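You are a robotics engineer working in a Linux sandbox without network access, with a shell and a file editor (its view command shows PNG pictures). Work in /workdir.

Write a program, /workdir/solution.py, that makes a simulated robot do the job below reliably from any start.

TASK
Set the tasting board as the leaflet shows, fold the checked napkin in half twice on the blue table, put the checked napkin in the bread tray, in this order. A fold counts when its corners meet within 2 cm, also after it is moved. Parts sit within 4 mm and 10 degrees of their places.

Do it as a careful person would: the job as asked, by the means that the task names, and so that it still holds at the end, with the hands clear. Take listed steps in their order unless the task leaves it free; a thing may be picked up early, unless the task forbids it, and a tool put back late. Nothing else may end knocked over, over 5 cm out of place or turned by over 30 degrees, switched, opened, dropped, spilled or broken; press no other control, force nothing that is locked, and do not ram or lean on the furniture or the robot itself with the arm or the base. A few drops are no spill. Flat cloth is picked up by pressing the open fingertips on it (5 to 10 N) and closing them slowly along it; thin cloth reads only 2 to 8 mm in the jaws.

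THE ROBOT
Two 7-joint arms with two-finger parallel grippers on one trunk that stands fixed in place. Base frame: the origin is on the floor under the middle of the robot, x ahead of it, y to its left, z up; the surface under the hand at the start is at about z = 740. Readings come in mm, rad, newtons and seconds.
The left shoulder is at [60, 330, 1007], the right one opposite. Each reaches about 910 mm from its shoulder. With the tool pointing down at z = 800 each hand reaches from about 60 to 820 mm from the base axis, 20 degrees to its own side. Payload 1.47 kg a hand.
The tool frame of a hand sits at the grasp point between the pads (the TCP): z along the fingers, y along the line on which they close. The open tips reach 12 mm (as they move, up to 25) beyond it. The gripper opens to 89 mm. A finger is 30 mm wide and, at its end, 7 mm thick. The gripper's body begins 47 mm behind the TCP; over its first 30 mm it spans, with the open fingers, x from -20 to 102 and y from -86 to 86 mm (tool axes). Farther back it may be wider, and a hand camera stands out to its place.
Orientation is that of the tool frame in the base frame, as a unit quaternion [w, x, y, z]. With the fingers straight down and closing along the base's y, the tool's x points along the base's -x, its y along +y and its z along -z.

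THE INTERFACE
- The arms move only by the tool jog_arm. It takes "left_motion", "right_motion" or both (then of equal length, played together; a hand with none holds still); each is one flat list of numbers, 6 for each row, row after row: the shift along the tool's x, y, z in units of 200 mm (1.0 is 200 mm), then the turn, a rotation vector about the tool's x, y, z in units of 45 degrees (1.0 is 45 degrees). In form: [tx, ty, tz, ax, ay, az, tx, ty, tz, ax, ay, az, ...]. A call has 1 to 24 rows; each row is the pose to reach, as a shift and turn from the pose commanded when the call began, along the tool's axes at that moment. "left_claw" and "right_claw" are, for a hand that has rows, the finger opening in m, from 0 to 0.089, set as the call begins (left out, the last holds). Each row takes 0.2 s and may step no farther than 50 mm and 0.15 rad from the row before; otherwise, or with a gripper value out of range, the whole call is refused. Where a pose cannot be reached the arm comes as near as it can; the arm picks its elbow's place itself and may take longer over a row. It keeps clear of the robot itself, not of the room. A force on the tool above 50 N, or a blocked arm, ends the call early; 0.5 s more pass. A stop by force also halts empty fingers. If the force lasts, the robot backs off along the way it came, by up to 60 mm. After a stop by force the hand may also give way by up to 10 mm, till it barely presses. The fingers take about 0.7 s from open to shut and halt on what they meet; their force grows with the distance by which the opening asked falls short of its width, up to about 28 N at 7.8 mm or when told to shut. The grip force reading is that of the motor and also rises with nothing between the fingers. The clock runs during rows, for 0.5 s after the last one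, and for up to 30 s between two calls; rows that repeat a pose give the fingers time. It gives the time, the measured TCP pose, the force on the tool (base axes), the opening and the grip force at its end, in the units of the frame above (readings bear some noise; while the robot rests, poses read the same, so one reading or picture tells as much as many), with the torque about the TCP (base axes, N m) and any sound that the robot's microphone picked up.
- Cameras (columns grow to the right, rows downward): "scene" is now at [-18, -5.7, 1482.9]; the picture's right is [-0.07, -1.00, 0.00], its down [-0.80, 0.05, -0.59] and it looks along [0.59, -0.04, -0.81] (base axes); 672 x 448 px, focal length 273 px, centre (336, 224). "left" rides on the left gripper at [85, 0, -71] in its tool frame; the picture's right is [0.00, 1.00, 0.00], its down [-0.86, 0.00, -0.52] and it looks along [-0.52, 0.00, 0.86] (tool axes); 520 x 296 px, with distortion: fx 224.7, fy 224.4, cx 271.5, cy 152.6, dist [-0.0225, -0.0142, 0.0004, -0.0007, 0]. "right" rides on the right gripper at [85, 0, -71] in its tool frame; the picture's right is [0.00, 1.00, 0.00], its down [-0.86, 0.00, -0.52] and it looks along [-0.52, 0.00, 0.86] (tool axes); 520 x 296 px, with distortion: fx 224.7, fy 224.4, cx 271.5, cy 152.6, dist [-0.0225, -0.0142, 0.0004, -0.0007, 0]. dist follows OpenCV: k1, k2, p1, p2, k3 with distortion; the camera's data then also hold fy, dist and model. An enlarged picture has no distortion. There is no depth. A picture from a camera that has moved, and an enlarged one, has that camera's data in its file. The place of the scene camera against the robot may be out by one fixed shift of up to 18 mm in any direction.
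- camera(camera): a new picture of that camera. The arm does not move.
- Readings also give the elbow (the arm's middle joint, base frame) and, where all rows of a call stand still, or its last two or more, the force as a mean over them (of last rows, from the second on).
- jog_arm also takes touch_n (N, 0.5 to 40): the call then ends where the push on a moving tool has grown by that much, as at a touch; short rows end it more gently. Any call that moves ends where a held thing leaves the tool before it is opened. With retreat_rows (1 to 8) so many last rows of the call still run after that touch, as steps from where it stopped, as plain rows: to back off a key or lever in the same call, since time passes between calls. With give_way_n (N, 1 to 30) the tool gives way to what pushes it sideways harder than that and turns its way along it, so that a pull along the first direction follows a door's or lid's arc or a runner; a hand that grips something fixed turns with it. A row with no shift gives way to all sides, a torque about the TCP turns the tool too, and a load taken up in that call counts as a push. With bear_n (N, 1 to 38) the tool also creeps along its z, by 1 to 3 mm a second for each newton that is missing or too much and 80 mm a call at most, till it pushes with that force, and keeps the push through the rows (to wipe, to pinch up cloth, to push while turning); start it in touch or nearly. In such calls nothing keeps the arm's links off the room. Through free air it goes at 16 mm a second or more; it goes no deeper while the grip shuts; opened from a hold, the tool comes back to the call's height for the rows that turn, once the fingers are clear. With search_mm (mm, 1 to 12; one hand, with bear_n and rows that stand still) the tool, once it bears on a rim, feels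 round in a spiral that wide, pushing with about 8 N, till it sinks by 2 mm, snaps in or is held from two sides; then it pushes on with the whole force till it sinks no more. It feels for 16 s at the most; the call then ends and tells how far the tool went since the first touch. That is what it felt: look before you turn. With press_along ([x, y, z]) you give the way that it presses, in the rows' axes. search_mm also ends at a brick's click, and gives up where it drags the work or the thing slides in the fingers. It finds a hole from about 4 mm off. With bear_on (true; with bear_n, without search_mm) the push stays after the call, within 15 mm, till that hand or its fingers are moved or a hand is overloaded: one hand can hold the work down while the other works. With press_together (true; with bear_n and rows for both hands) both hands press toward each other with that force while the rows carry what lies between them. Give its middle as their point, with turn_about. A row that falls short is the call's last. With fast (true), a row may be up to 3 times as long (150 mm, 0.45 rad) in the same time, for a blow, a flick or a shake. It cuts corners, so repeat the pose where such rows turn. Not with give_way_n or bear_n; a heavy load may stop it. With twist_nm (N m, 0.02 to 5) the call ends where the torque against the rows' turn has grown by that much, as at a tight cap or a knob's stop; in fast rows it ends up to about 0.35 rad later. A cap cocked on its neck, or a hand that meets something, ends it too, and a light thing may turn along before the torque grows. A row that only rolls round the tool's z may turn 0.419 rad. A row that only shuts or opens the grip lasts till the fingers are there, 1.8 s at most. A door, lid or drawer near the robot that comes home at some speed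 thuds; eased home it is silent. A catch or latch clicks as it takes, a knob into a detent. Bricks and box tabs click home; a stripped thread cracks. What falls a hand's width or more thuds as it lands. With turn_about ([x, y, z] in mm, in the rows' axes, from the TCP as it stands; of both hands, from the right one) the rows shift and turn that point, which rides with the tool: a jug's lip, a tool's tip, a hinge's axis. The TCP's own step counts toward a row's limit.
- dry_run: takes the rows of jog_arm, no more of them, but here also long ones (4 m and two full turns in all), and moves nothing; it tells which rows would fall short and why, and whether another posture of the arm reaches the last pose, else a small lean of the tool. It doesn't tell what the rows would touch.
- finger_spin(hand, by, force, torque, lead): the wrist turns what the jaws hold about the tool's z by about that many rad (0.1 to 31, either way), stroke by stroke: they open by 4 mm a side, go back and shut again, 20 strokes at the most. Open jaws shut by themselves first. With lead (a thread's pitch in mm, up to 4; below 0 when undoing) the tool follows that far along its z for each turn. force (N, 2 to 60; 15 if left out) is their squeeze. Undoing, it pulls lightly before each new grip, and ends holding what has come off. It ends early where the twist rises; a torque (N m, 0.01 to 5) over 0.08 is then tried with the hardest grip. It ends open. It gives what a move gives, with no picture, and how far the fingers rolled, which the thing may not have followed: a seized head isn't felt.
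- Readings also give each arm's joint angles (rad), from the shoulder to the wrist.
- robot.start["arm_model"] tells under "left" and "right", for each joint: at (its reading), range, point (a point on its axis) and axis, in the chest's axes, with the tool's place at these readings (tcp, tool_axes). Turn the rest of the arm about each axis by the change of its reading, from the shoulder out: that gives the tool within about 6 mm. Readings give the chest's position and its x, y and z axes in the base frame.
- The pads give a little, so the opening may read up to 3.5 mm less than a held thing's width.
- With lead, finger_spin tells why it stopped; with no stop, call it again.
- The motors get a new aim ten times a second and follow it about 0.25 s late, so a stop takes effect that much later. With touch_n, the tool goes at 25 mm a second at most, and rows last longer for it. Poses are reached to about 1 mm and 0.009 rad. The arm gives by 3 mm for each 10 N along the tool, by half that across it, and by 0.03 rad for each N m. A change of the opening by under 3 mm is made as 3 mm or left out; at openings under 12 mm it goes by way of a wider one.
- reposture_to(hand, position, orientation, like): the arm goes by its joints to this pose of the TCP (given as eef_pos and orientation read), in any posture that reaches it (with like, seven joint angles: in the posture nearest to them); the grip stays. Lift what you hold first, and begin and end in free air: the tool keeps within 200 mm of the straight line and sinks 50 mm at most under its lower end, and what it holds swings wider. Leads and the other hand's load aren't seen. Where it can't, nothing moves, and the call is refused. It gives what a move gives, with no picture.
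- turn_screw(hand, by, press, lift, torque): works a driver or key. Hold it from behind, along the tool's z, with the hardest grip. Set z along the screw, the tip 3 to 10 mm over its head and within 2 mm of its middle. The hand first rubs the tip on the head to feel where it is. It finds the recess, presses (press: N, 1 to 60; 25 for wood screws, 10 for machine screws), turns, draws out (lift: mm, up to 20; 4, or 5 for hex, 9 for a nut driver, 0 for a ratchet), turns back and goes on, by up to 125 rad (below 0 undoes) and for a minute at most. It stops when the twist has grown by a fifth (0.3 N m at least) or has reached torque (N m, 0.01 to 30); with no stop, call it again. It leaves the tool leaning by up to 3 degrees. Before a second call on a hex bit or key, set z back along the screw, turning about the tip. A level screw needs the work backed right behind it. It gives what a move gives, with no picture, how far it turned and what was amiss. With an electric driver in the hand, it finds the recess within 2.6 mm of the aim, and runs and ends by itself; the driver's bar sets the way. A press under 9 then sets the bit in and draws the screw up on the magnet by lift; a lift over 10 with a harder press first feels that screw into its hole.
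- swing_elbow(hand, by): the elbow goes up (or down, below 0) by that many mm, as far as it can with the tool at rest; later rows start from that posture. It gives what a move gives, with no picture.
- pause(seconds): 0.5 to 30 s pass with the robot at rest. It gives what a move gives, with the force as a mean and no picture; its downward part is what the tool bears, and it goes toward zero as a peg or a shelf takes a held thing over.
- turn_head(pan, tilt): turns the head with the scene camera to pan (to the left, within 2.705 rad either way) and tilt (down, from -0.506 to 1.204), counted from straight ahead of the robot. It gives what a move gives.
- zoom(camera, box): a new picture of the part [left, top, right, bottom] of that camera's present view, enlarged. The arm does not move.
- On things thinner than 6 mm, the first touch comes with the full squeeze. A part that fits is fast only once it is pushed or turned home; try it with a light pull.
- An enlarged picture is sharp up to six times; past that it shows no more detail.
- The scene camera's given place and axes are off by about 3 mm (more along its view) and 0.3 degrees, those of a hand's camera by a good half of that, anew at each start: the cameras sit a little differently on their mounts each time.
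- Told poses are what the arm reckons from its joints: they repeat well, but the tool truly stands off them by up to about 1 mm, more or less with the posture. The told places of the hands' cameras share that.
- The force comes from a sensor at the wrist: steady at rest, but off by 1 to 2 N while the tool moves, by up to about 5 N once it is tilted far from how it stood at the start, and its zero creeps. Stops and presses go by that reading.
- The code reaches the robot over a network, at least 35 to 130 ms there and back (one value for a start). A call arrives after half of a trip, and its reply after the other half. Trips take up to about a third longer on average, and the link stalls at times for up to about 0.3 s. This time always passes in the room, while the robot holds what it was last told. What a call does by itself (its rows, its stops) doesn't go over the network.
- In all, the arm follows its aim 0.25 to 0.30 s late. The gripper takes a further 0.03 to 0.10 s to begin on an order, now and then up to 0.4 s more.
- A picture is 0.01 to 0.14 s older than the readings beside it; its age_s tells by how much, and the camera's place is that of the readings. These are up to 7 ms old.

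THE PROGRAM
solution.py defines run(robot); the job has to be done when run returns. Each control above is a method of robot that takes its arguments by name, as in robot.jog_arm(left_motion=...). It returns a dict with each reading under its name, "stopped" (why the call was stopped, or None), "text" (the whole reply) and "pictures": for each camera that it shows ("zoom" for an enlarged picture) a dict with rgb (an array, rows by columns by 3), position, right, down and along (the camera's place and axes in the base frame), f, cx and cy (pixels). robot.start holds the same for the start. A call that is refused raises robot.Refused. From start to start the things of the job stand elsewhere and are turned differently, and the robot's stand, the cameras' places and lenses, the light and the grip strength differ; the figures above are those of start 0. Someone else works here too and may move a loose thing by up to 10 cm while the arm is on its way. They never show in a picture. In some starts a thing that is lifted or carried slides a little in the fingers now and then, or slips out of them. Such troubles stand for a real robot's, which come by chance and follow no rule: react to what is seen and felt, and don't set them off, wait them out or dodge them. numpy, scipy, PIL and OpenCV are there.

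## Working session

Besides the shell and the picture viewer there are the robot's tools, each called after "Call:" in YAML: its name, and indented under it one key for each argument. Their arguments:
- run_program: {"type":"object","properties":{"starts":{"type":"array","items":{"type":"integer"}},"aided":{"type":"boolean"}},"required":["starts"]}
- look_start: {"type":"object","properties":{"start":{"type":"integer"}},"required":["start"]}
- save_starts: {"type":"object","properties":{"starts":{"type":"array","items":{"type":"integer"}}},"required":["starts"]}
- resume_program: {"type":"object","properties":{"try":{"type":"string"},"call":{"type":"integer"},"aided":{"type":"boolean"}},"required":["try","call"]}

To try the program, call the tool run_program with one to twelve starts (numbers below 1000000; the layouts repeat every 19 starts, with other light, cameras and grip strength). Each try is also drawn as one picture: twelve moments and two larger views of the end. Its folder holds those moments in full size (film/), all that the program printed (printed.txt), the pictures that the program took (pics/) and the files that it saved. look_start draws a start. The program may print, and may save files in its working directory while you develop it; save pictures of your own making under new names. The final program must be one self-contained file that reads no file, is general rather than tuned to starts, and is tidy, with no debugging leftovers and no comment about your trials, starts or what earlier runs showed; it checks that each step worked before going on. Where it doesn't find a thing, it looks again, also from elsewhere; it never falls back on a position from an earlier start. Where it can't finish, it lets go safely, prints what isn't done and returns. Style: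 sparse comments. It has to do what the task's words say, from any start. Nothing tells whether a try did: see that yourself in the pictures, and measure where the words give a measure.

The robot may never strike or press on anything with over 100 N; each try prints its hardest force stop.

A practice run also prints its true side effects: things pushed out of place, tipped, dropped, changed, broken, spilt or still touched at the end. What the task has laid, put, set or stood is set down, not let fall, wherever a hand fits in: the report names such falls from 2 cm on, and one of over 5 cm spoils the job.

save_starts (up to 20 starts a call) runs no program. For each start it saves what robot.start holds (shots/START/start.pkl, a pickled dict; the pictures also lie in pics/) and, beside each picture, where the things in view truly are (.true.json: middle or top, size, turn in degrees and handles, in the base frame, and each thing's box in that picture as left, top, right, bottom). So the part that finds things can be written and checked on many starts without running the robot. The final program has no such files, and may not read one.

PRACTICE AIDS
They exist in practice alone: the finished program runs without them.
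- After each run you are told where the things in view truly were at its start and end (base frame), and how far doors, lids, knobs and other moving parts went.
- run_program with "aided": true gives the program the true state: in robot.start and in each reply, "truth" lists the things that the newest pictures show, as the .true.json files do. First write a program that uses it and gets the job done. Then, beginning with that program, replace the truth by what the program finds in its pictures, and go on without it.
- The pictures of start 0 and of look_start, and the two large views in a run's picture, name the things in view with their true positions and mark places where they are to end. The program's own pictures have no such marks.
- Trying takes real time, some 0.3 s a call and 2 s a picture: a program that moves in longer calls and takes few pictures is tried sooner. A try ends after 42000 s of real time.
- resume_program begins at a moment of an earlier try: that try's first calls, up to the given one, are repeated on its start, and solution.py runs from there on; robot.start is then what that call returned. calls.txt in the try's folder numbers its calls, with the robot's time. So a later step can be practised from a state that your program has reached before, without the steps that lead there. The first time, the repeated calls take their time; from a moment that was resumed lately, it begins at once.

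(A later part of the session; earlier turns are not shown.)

View /workdir/pics/m.png

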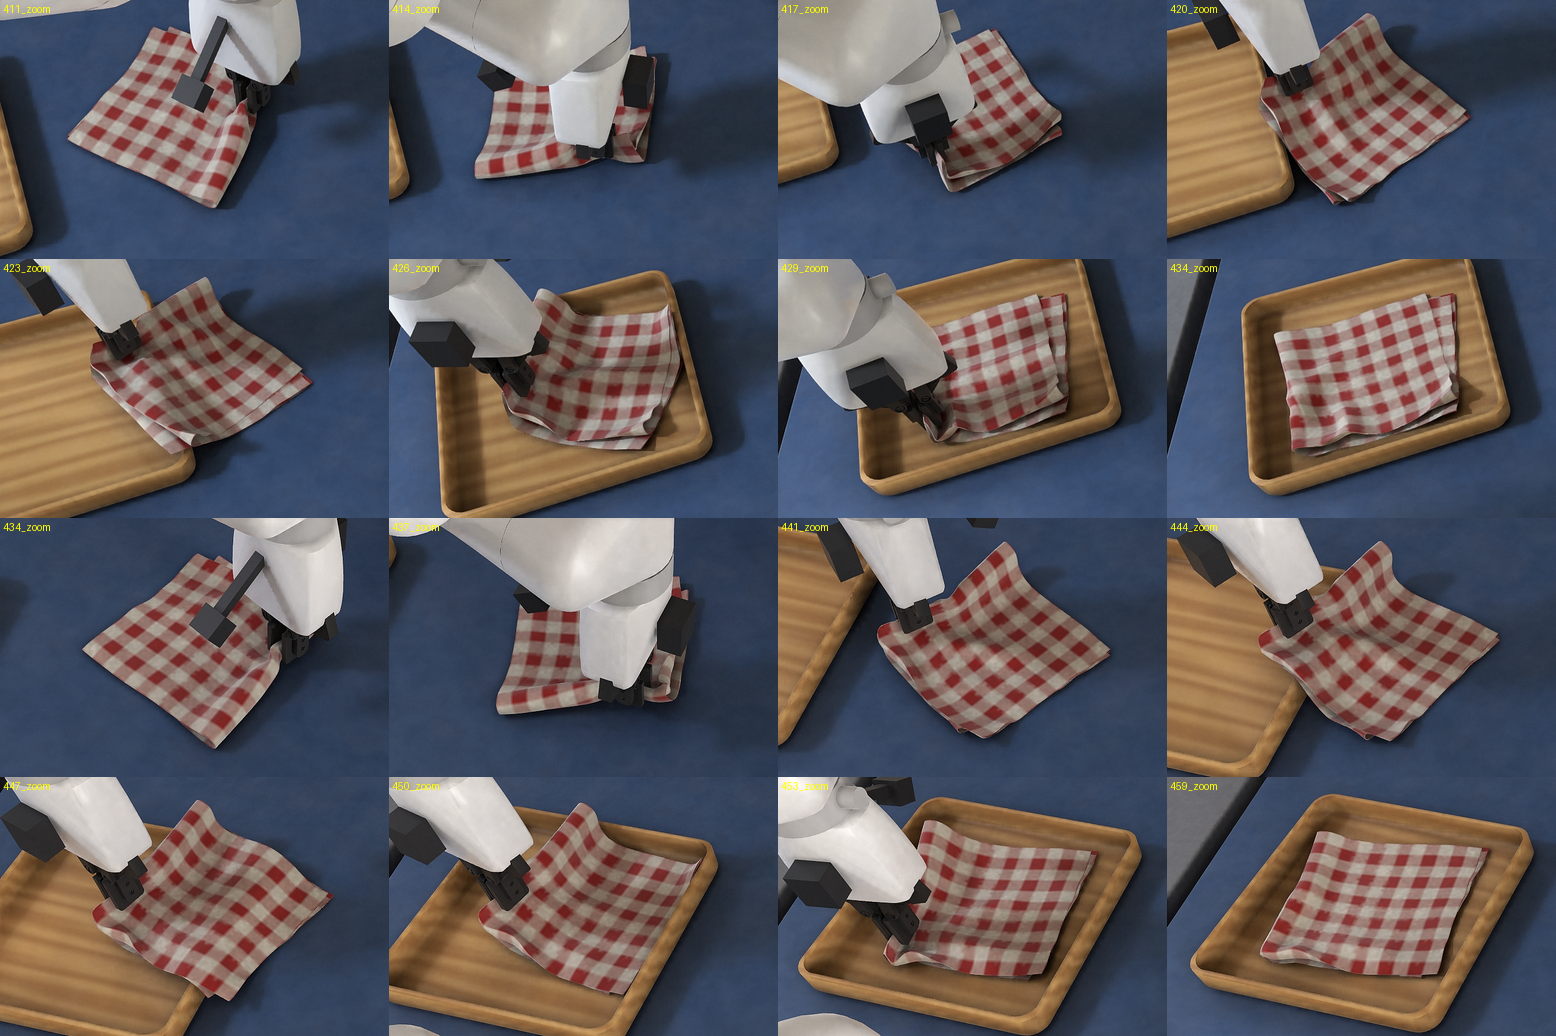

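```bash
cd /workdir && wc -l src/*.py && cat mkf.sh mkc.sh
```

```text
  513 src/board.py
   81 src/cloth.py
  385 src/core.py
   19 src/main.py
  278 src/napkin.py
  366 src/sight.py
 1642 total
#!/bin/bash
cd /workdir; ./mk.sh src/core.py src/cloth.py src/sight.py src/board.py src/napkin.py src/main.py "$@"
#!/bin/bash
cd /workdir; ./mk.sh src/core.py src/cloth.py src/sight.py src/board.py src/napkin.py dev/logged.py dev/common.py ${1:-dev/m_cloth.py}
```

```bash
cd /workdir && cat src/napkin.py
```

```text
# ---------------------------------------------------------------- folding the napkin

BITE, OFF_MIDDLE = 35.0, 45.0


class Strip:
    """The once-folded napkin: u counts from its near end, v from its open edge to the crease."""

    def __init__(self, middle, angle=PI / 4):
        self.middle, self.angle = middle, angle
        self.along, self.across = heading(angle), heading(angle - PI / 2)

    def point(self, u, v, z=0.0):
        return self.middle + (u - NAPKIN / 2) * self.along + (v - NAPKIN / 4) * self.across + z * UP

    def hold(self, hand, p, degrees, lean):
        """The pose with the shut fingertips at p, turned by so many degrees against the strip."""
        return within_reach(hand, p, self.angle + math.radians(degrees), SHUT, lean)


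def place_for_strip(view):
    """A free stretch of table on which both arms reach the once-folded napkin."""
    points = grid(CLOTH * UP, X, span(100, 1000, 4), Y, span(-600, 600, 4))
    rgb = view.sample(points)
    table = table_top(rgb)
    napkin = ndimage.binary_dilation(Cloth(view, [520, 0, CLOTH], 600, 2.0).covers(points), iterations=2)
    free = ndimage.binary_closing(is_table(rgb) | napkin, iterations=2) | ~ndimage.binary_erosion(table, iterations=6)
    strips = Strip(grid(CLOTH * UP, X, span(440, 620, 5), Y, span(-160, 160, 5)).reshape(-1, 3))

    def room(mask, vs):
        inside = 4 * (ndimage.distance_transform_edt(mask) - ndimage.distance_transform_edt(~mask))
        covered = np.array([strips.point(u, v) for u in span(0, 375, 15) for v in vs])
        index = np.moveaxis((covered - points[0, 0])[..., :2] / 4, -1, 0)
        return ndimage.map_coordinates(inside, index, order=1, mode="nearest").min(0)

    cramped = np.maximum(25 - room(table, [-5, 185]), 0) + np.maximum(25 - room(free, span(-45, 195, 15)), 0)
    stretch = sum(np.maximum(apart(strips.point(u, 150), SHOULDERS[h]) - reach, 0)
                  for h, u, reach in ((R, 352, 760), (L, 210, 645), (L, 210, 660)))
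    return Strip(strips.middle[np.argmin(3 * cramped + stretch + apart(strips.middle, [520, -20]) / 5)])


def pinch(arms, goals, gaps, drift=np.zeros(3)):
    """Presses the open fingertips on the cloth and closes them along it, gap by gap. Returns the poses then.

    With `drift` the hand moves along, a step ahead of the jaws, so that the finger on that side stays put.
    """
    def pressing(way):
        now = {}
        for h, P in goals.items():
            down = axes(P)[:, 2]
            now[h] = shifted(P, drift * way + down * (arms.tcp(h)[2] - P[2]) / down[2])
        return now

    arms.touch_down(goals)
    arms.move(pressing(0), rest=3, bear_n=7)
    for gap in gaps:
        way = (gaps[0] - max(gap - 4, 3)) / 2
        arms.play({h: [P] for h, P in pressing(way).items()}, {h: gap for h in goals}, bear_n=7)
    arms.grip({h: 0 for h in goals}, rest=0)
    base = pressing(way)
    arms.move({h: shifted(P, 12 * UP) for h, P in base.items()})
    check_hold(arms, goals)
    return base


def check_hold(arms, hands):
    if not all(arms.holds(h) for h in hands):
        raise Failed("the napkin is not in the fingers")


def let_go(arms, hands):
    arms.grip({h: 24 for h in hands}, rest=2)
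    arms.shift_by(hands, 100 * UP)


def pinch_fold(arms, hand, spot, inward, yaw):
    """Pinches a folded edge against a finger that stays put on the cloth. Returns the pose and the way inward."""
    def over(p, turn=0.0):
        return fingertips_at(p, min(yaw + turn, 2 * PI + bearing(p - SHOULDERS[hand])), opening)

    spot, toward_camera, opening = at_height(spot, CLOTH + 6), -heading(yaw), BITE + 9
    arms.follow({hand: [over(spot + 120 * UP), over(spot + 60 * UP)]}, {hand: opening}, rest=2)
    close = Cloth(arms.look(hand), spot, 110, 0.5)
    ends = [close.edge(spot + s * toward_camera, -inward, 30) for s in (-5, 55)]
    turn = wrap(bearing(ends[1] - ends[0]) - bearing(toward_camera))
    inward = heading(bearing(inward) + turn)
    goal = over(at_height(ends[0] + 5 * toward_camera + (BITE - opening / 2) * inward, CLOTH + 1), turn)
    return pinch(arms, {hand: goal}, [*np.arange(opening, 5, -4), 0], inward)[hand], inward


def middle_line(arms, napkin):
    """Poses for pinching the open napkin at both ends of its middle line, measured by the hands' cameras."""
    middle, angle, size = napkin.frame()
    ahead, left = heading(angle), heading(angle + PI / 2)
    outward, inward_yaw = {L: left, R: -left}, {L: PI / 2, R: 1.5 * PI}
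    arms.move({h: pose(at_height(middle + o * (size[1] / 2 - 10), 890), inward_yaw[h] + angle)
               for h, o in outward.items()}, {L: OPEN, R: OPEN}, rest=2)
    seen, corners, spots, sign = [], [], {}, None
    for h, o in outward.items():
        arms.calibrate_hand(h)
        side = Cloth(arms.look(h), middle + o * size[1] / 2, 250)
        seen += [napkin.corner(o + ahead), napkin.corner(o - ahead)]
        corners += [side.corner(o + ahead), side.corner(o - ahead)]
        spots[h], sign = side.check_line(side.edge(np.mean(corners[-2:], 0), o) - 20.5 * o, ahead, sign)
    if apart(seen, corners).max() > 22:
        raise Failed("the napkin is not where it was")
    turn = bearing(spots[L] - spots[R]) - PI / 2
    goals = {h: fingertips_at(p, inward_yaw[h] + turn, 40) for h, p in spots.items()}
    arms.move({h: shifted(P, 45 * UP) for h, P in goals.items()}, {L: 40, R: 40}, rest=1)
    for h, o in outward.items():
        close, edge = Cloth(arms.look(h), spots[h], 70, 0.5), spots[h] + 20.5 * o
        if apart([close.edge(edge, o, 10), close.check_line(spots[h], ahead, sign)[0]], [edge, spots[h]]).max() > 4:
            raise Failed("the napkin is not where it was")
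    arms.calibrate_scene(napkin.view, seen, corners)
    return goals


def first_fold(arms):
    """Lifts the napkin by its middle line, turns it and lays it down doubled; the right hand keeps hold."""
    arms.park(yaws={L: PI / 2, R: 1.5 * PI})
    napkin = find_napkin(arms, folds=0)
    strip = place_for_strip(arms.look("scene"))
    base = pinch(arms, middle_line(arms, napkin), [40, 14, 0])
    centre, turn = (base[L][:3] + base[R][:3]) / 2, strip.angle - base[L][3]
    way = [(centre + t * (strip.point(180, -67) - centre), t, 197) for t in np.linspace(0, 1, 6)]
    way += [(strip.point(180, v), 1, z) for v, z in ((-42, 168), (9, 122), (60, 71), (103, 34), (137, 14), (158, 10))]
    routes = {h: [] for h in HANDS}
    for (p, share, z), (h, P) in itertools.product(way, base.items()):
        tips = p + Rotation.from_rotvec(share * turn * UP).apply(P[:3] - centre)
        routes[h].append(within_reach(h, at_height(tips, P[2] - SHUT + z), P[3] + share * turn, SHUT))
    arms.follow(routes, step=20)
    let_go(arms, [L])
    return strip


def take_open_corner(arms, strip):
    """Stands the strip's near end on edge with the right hand, so that the left can grip both layers by their faces."""
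    def raised(u, v, share):
        return foot + Rotation.from_rotvec(-share * PI / 2 * hinge).apply(strip.point(u, v) - foot)

    foot, hinge, left = strip.point(10, 0), heading(strip.angle - PI / 4), heading(strip.angle + PI / 4)
    raising = [strip.hold(R, raised(20, 158, t) + 10 * (1 - t) * UP, 180 - 45 * t, -0.6 * t * hinge)
               for t in span(0, 1, 0.25)]
    arms.follow({R: raising[1:]}, step=15, rest=2)
    goal = strip.hold(L, raised(31, 52, 1) - 4 * left, 135, hinge)
    before = shifted(goal, -55 * axes(goal)[:, 2])
    approach = [pose(at_height(before[:3] + 40 * hinge + 190 * left, 900), goal[3]),
                shifted(before, 40 * left + 50 * UP), before]
    arms.follow({L: approach[:2]}, {L: 85})
    arms.last = arms.robot.swing_elbow(hand=L, by=300)
    arms.move({L: before})
    arms.move({L: goal}, step=15, rest=1)
    for opening in (60, 40, 20, 0, 0):
        arms.grip({L: opening}, rest=0)
    try:
        check_hold(arms, HANDS)
    except Failed:
        arms.grip({L: 60})
        arms.follow({L: approach[::-1]})
        arms.follow({R: raising[::-1]}, step=15)
        raise


def flip(arms, strip):
    """Carries the strip's near end over onto its far end, by the crease and by the open corner."""
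    crease = [(130, 146, 120, 90, 0.55), (200, 151, 125, 65, 0.45), (280, 150, 95, 40, 0.25),
              (339, 149, 45, 28, 0.05), (354, 149, 14, 25, 0)]
    corner = [(110, 49, 100, 0.3, 0), (200, 49, 125, 0.33, 0), (280, 48, 95, 0.4, 0.15),
              (335, 47, 45, 0.45, 0.25), (351, 47, 18, 0.45, 0.25)]
    along, across = strip.along, strip.across
    arms.follow({R: [strip.hold(R, strip.point(*p), turn, -lean * across) for *p, turn, lean in crease],
                 L: [strip.hold(L, strip.point(*p), 90, lean * across - back * along) for *p, lean, back in corner]},
                step=20)
    arms.grip({L: 16, R: 24}, rest=1)
    out = -arms.tool(L)[:, 2]
    away = {R: (25 * UP, 70 * UP - 20 * along, 130 * UP - 120 * along),
            L: (25 * out + 10 * along, 70 * out + 20 * along, 150 * out - 40 * across)}
    arms.follow({h: [shifted(arms.pose(h), step) for step in away[h]] for h in HANDS}, step=15)


def second_fold(arms, strip):
    """Folds the strip in half, taking hold of its crease again if it has slipped. Returns how it is turned."""
    arms.park([L] if arms.holds(R) else HANDS)
    seen = Strip(*find_napkin(arms, 1, strip.angle).frame(strip.angle)[:2])
    if not arms.holds(R) or apart(seen.middle, strip.middle) > 20:
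        strip = Strip(seen.point(175, 92), seen.angle)
        let_go(arms, [R])
        pinch_fold(arms, R, strip.point(20, 176), -strip.across, strip.angle + PI)
    take_open_corner(arms, strip)
    flip(arms, strip)
    arms.park()
    return find_napkin(arms, 2, strip.angle).frame(strip.angle)[1]


def fold_napkin(arms):
    """Folds the napkin twice. Returns the bearing from its second fold to its loose ends."""
    strip = attempt(arms, lambda _: first_fold(arms))
    return attempt(arms, lambda _: second_fold(arms, strip), 3)


# ---------------------------------------------------------------- putting the napkin in the tray

TRAY_SIZE, TRAY_RIM = (255.0, 255.0), 770.0


class Tray:
    """The bread tray; `way` is the direction across it that points most to the left."""

    def __init__(self, view):
        centre, angle = find_block(view, TRAY_SIZE, TRAY_RIM, "tray")
        marks = outline_marks(view, centre, angle, TRAY_SIZE)
        self.centre, angle, _ = fit_edges(view, centre, angle, marks, (14, 6, 4), 2.0)
        self.way = heading(wrap(angle, PI / 2, PI / 2))
        self.side = np.cross(UP, self.way)

    def distance(self, p):
        """How far p is outside the tray's outline."""
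        return np.abs((p - self.centre) @ np.c_[self.way, self.side]).max(-1) - TRAY_SIZE[0] / 2

    def has_moved(self, view):
        ground = grid(at_height(self.centre, TABLE), self.way, span(-110, 110, 5), self.side, span(-110, 110, 5))
        return is_table(view.sample(ground)).mean() > 0.06


def tow(start, outward, tray):
    """Poses that draw the napkin behind the hand, round in a curve and over the rim, and square it in the tray.

    `outward` is the bearing that its held edge faces; held off the middle, it trails at a slant.
    """
    trail, slant = math.hypot(73, OFF_MIDDLE), math.atan2(OFF_MIDDLE, 73)
    turn, way = outward + 0.8 * slant, heading(bearing(tray.way) + 0.4 * slant)
    middle, yaw, route = start[:3] - trail * heading(turn), start[3] - turn, []
    for _ in range(300):
        rest = tray.centre - 10 * way - middle
        ahead, aside = rest @ way, rest @ np.cross(UP, way)
        if ahead < 2:
            break
        steer = math.atan2(aside, max(35, 0.35 * ahead)) if ahead > 35 else 0.65 * slant
        turn += np.clip(bearing(way) + steer - turn, -0.078, 0.078)
        middle = middle + 5 * heading(turn)
        hand = middle + trail * heading(turn)
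        lift = min(np.interp(ahead, [5, 50], [15, 50]), np.interp(tray.distance(hand), [45, 90], [50, 20]))
        route.append(pose(at_height(hand, start[2] + lift), yaw + turn))
    return route[::-4][::-1]


def put_in_tray(arms, angle):
    """Takes the folded napkin by its second fold and draws it, low, into the tray."""
    def look():
        arms.park(yaws={L: 1.5 * PI})
        tray, napkin = arms.find(Tray, L, 430), find_napkin(arms, 2, angle)
        return tray, napkin, np.mean(tray.distance(napkin.points) < 0) > 0.95

    def carry(_):
        nonlocal angle
        tray, napkin, done = look()
        if done:
            return
        middle, angle, size = napkin.frame(angle)
        spot = middle - heading(angle) * size[0] / 2 + heading(angle - PI / 2) * OFF_MIDDLE
        base, inward = pinch_fold(arms, L, spot, heading(angle), angle + 1.5 * PI)
        route = tow(base, bearing(inward) + PI, tray)
        rim = max(1, int(np.argmax([tray.distance(P[:3]) < 75 for P in route])))
        try:
            arms.follow({L: route[:rim]}, step=20)
            check_hold(arms, [L])
            if tray.has_moved(arms.look("scene")):
                raise Failed("the tray is not where it was")
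            arms.follow({L: route[rim - 1:]}, step=8)
        finally:
            angle += arms.pose(L)[3] - base[3]
        let_go(arms, [L])
        if not look()[2]:
            raise Failed("the napkin does not lie in the tray")

    attempt(arms, carry)
```

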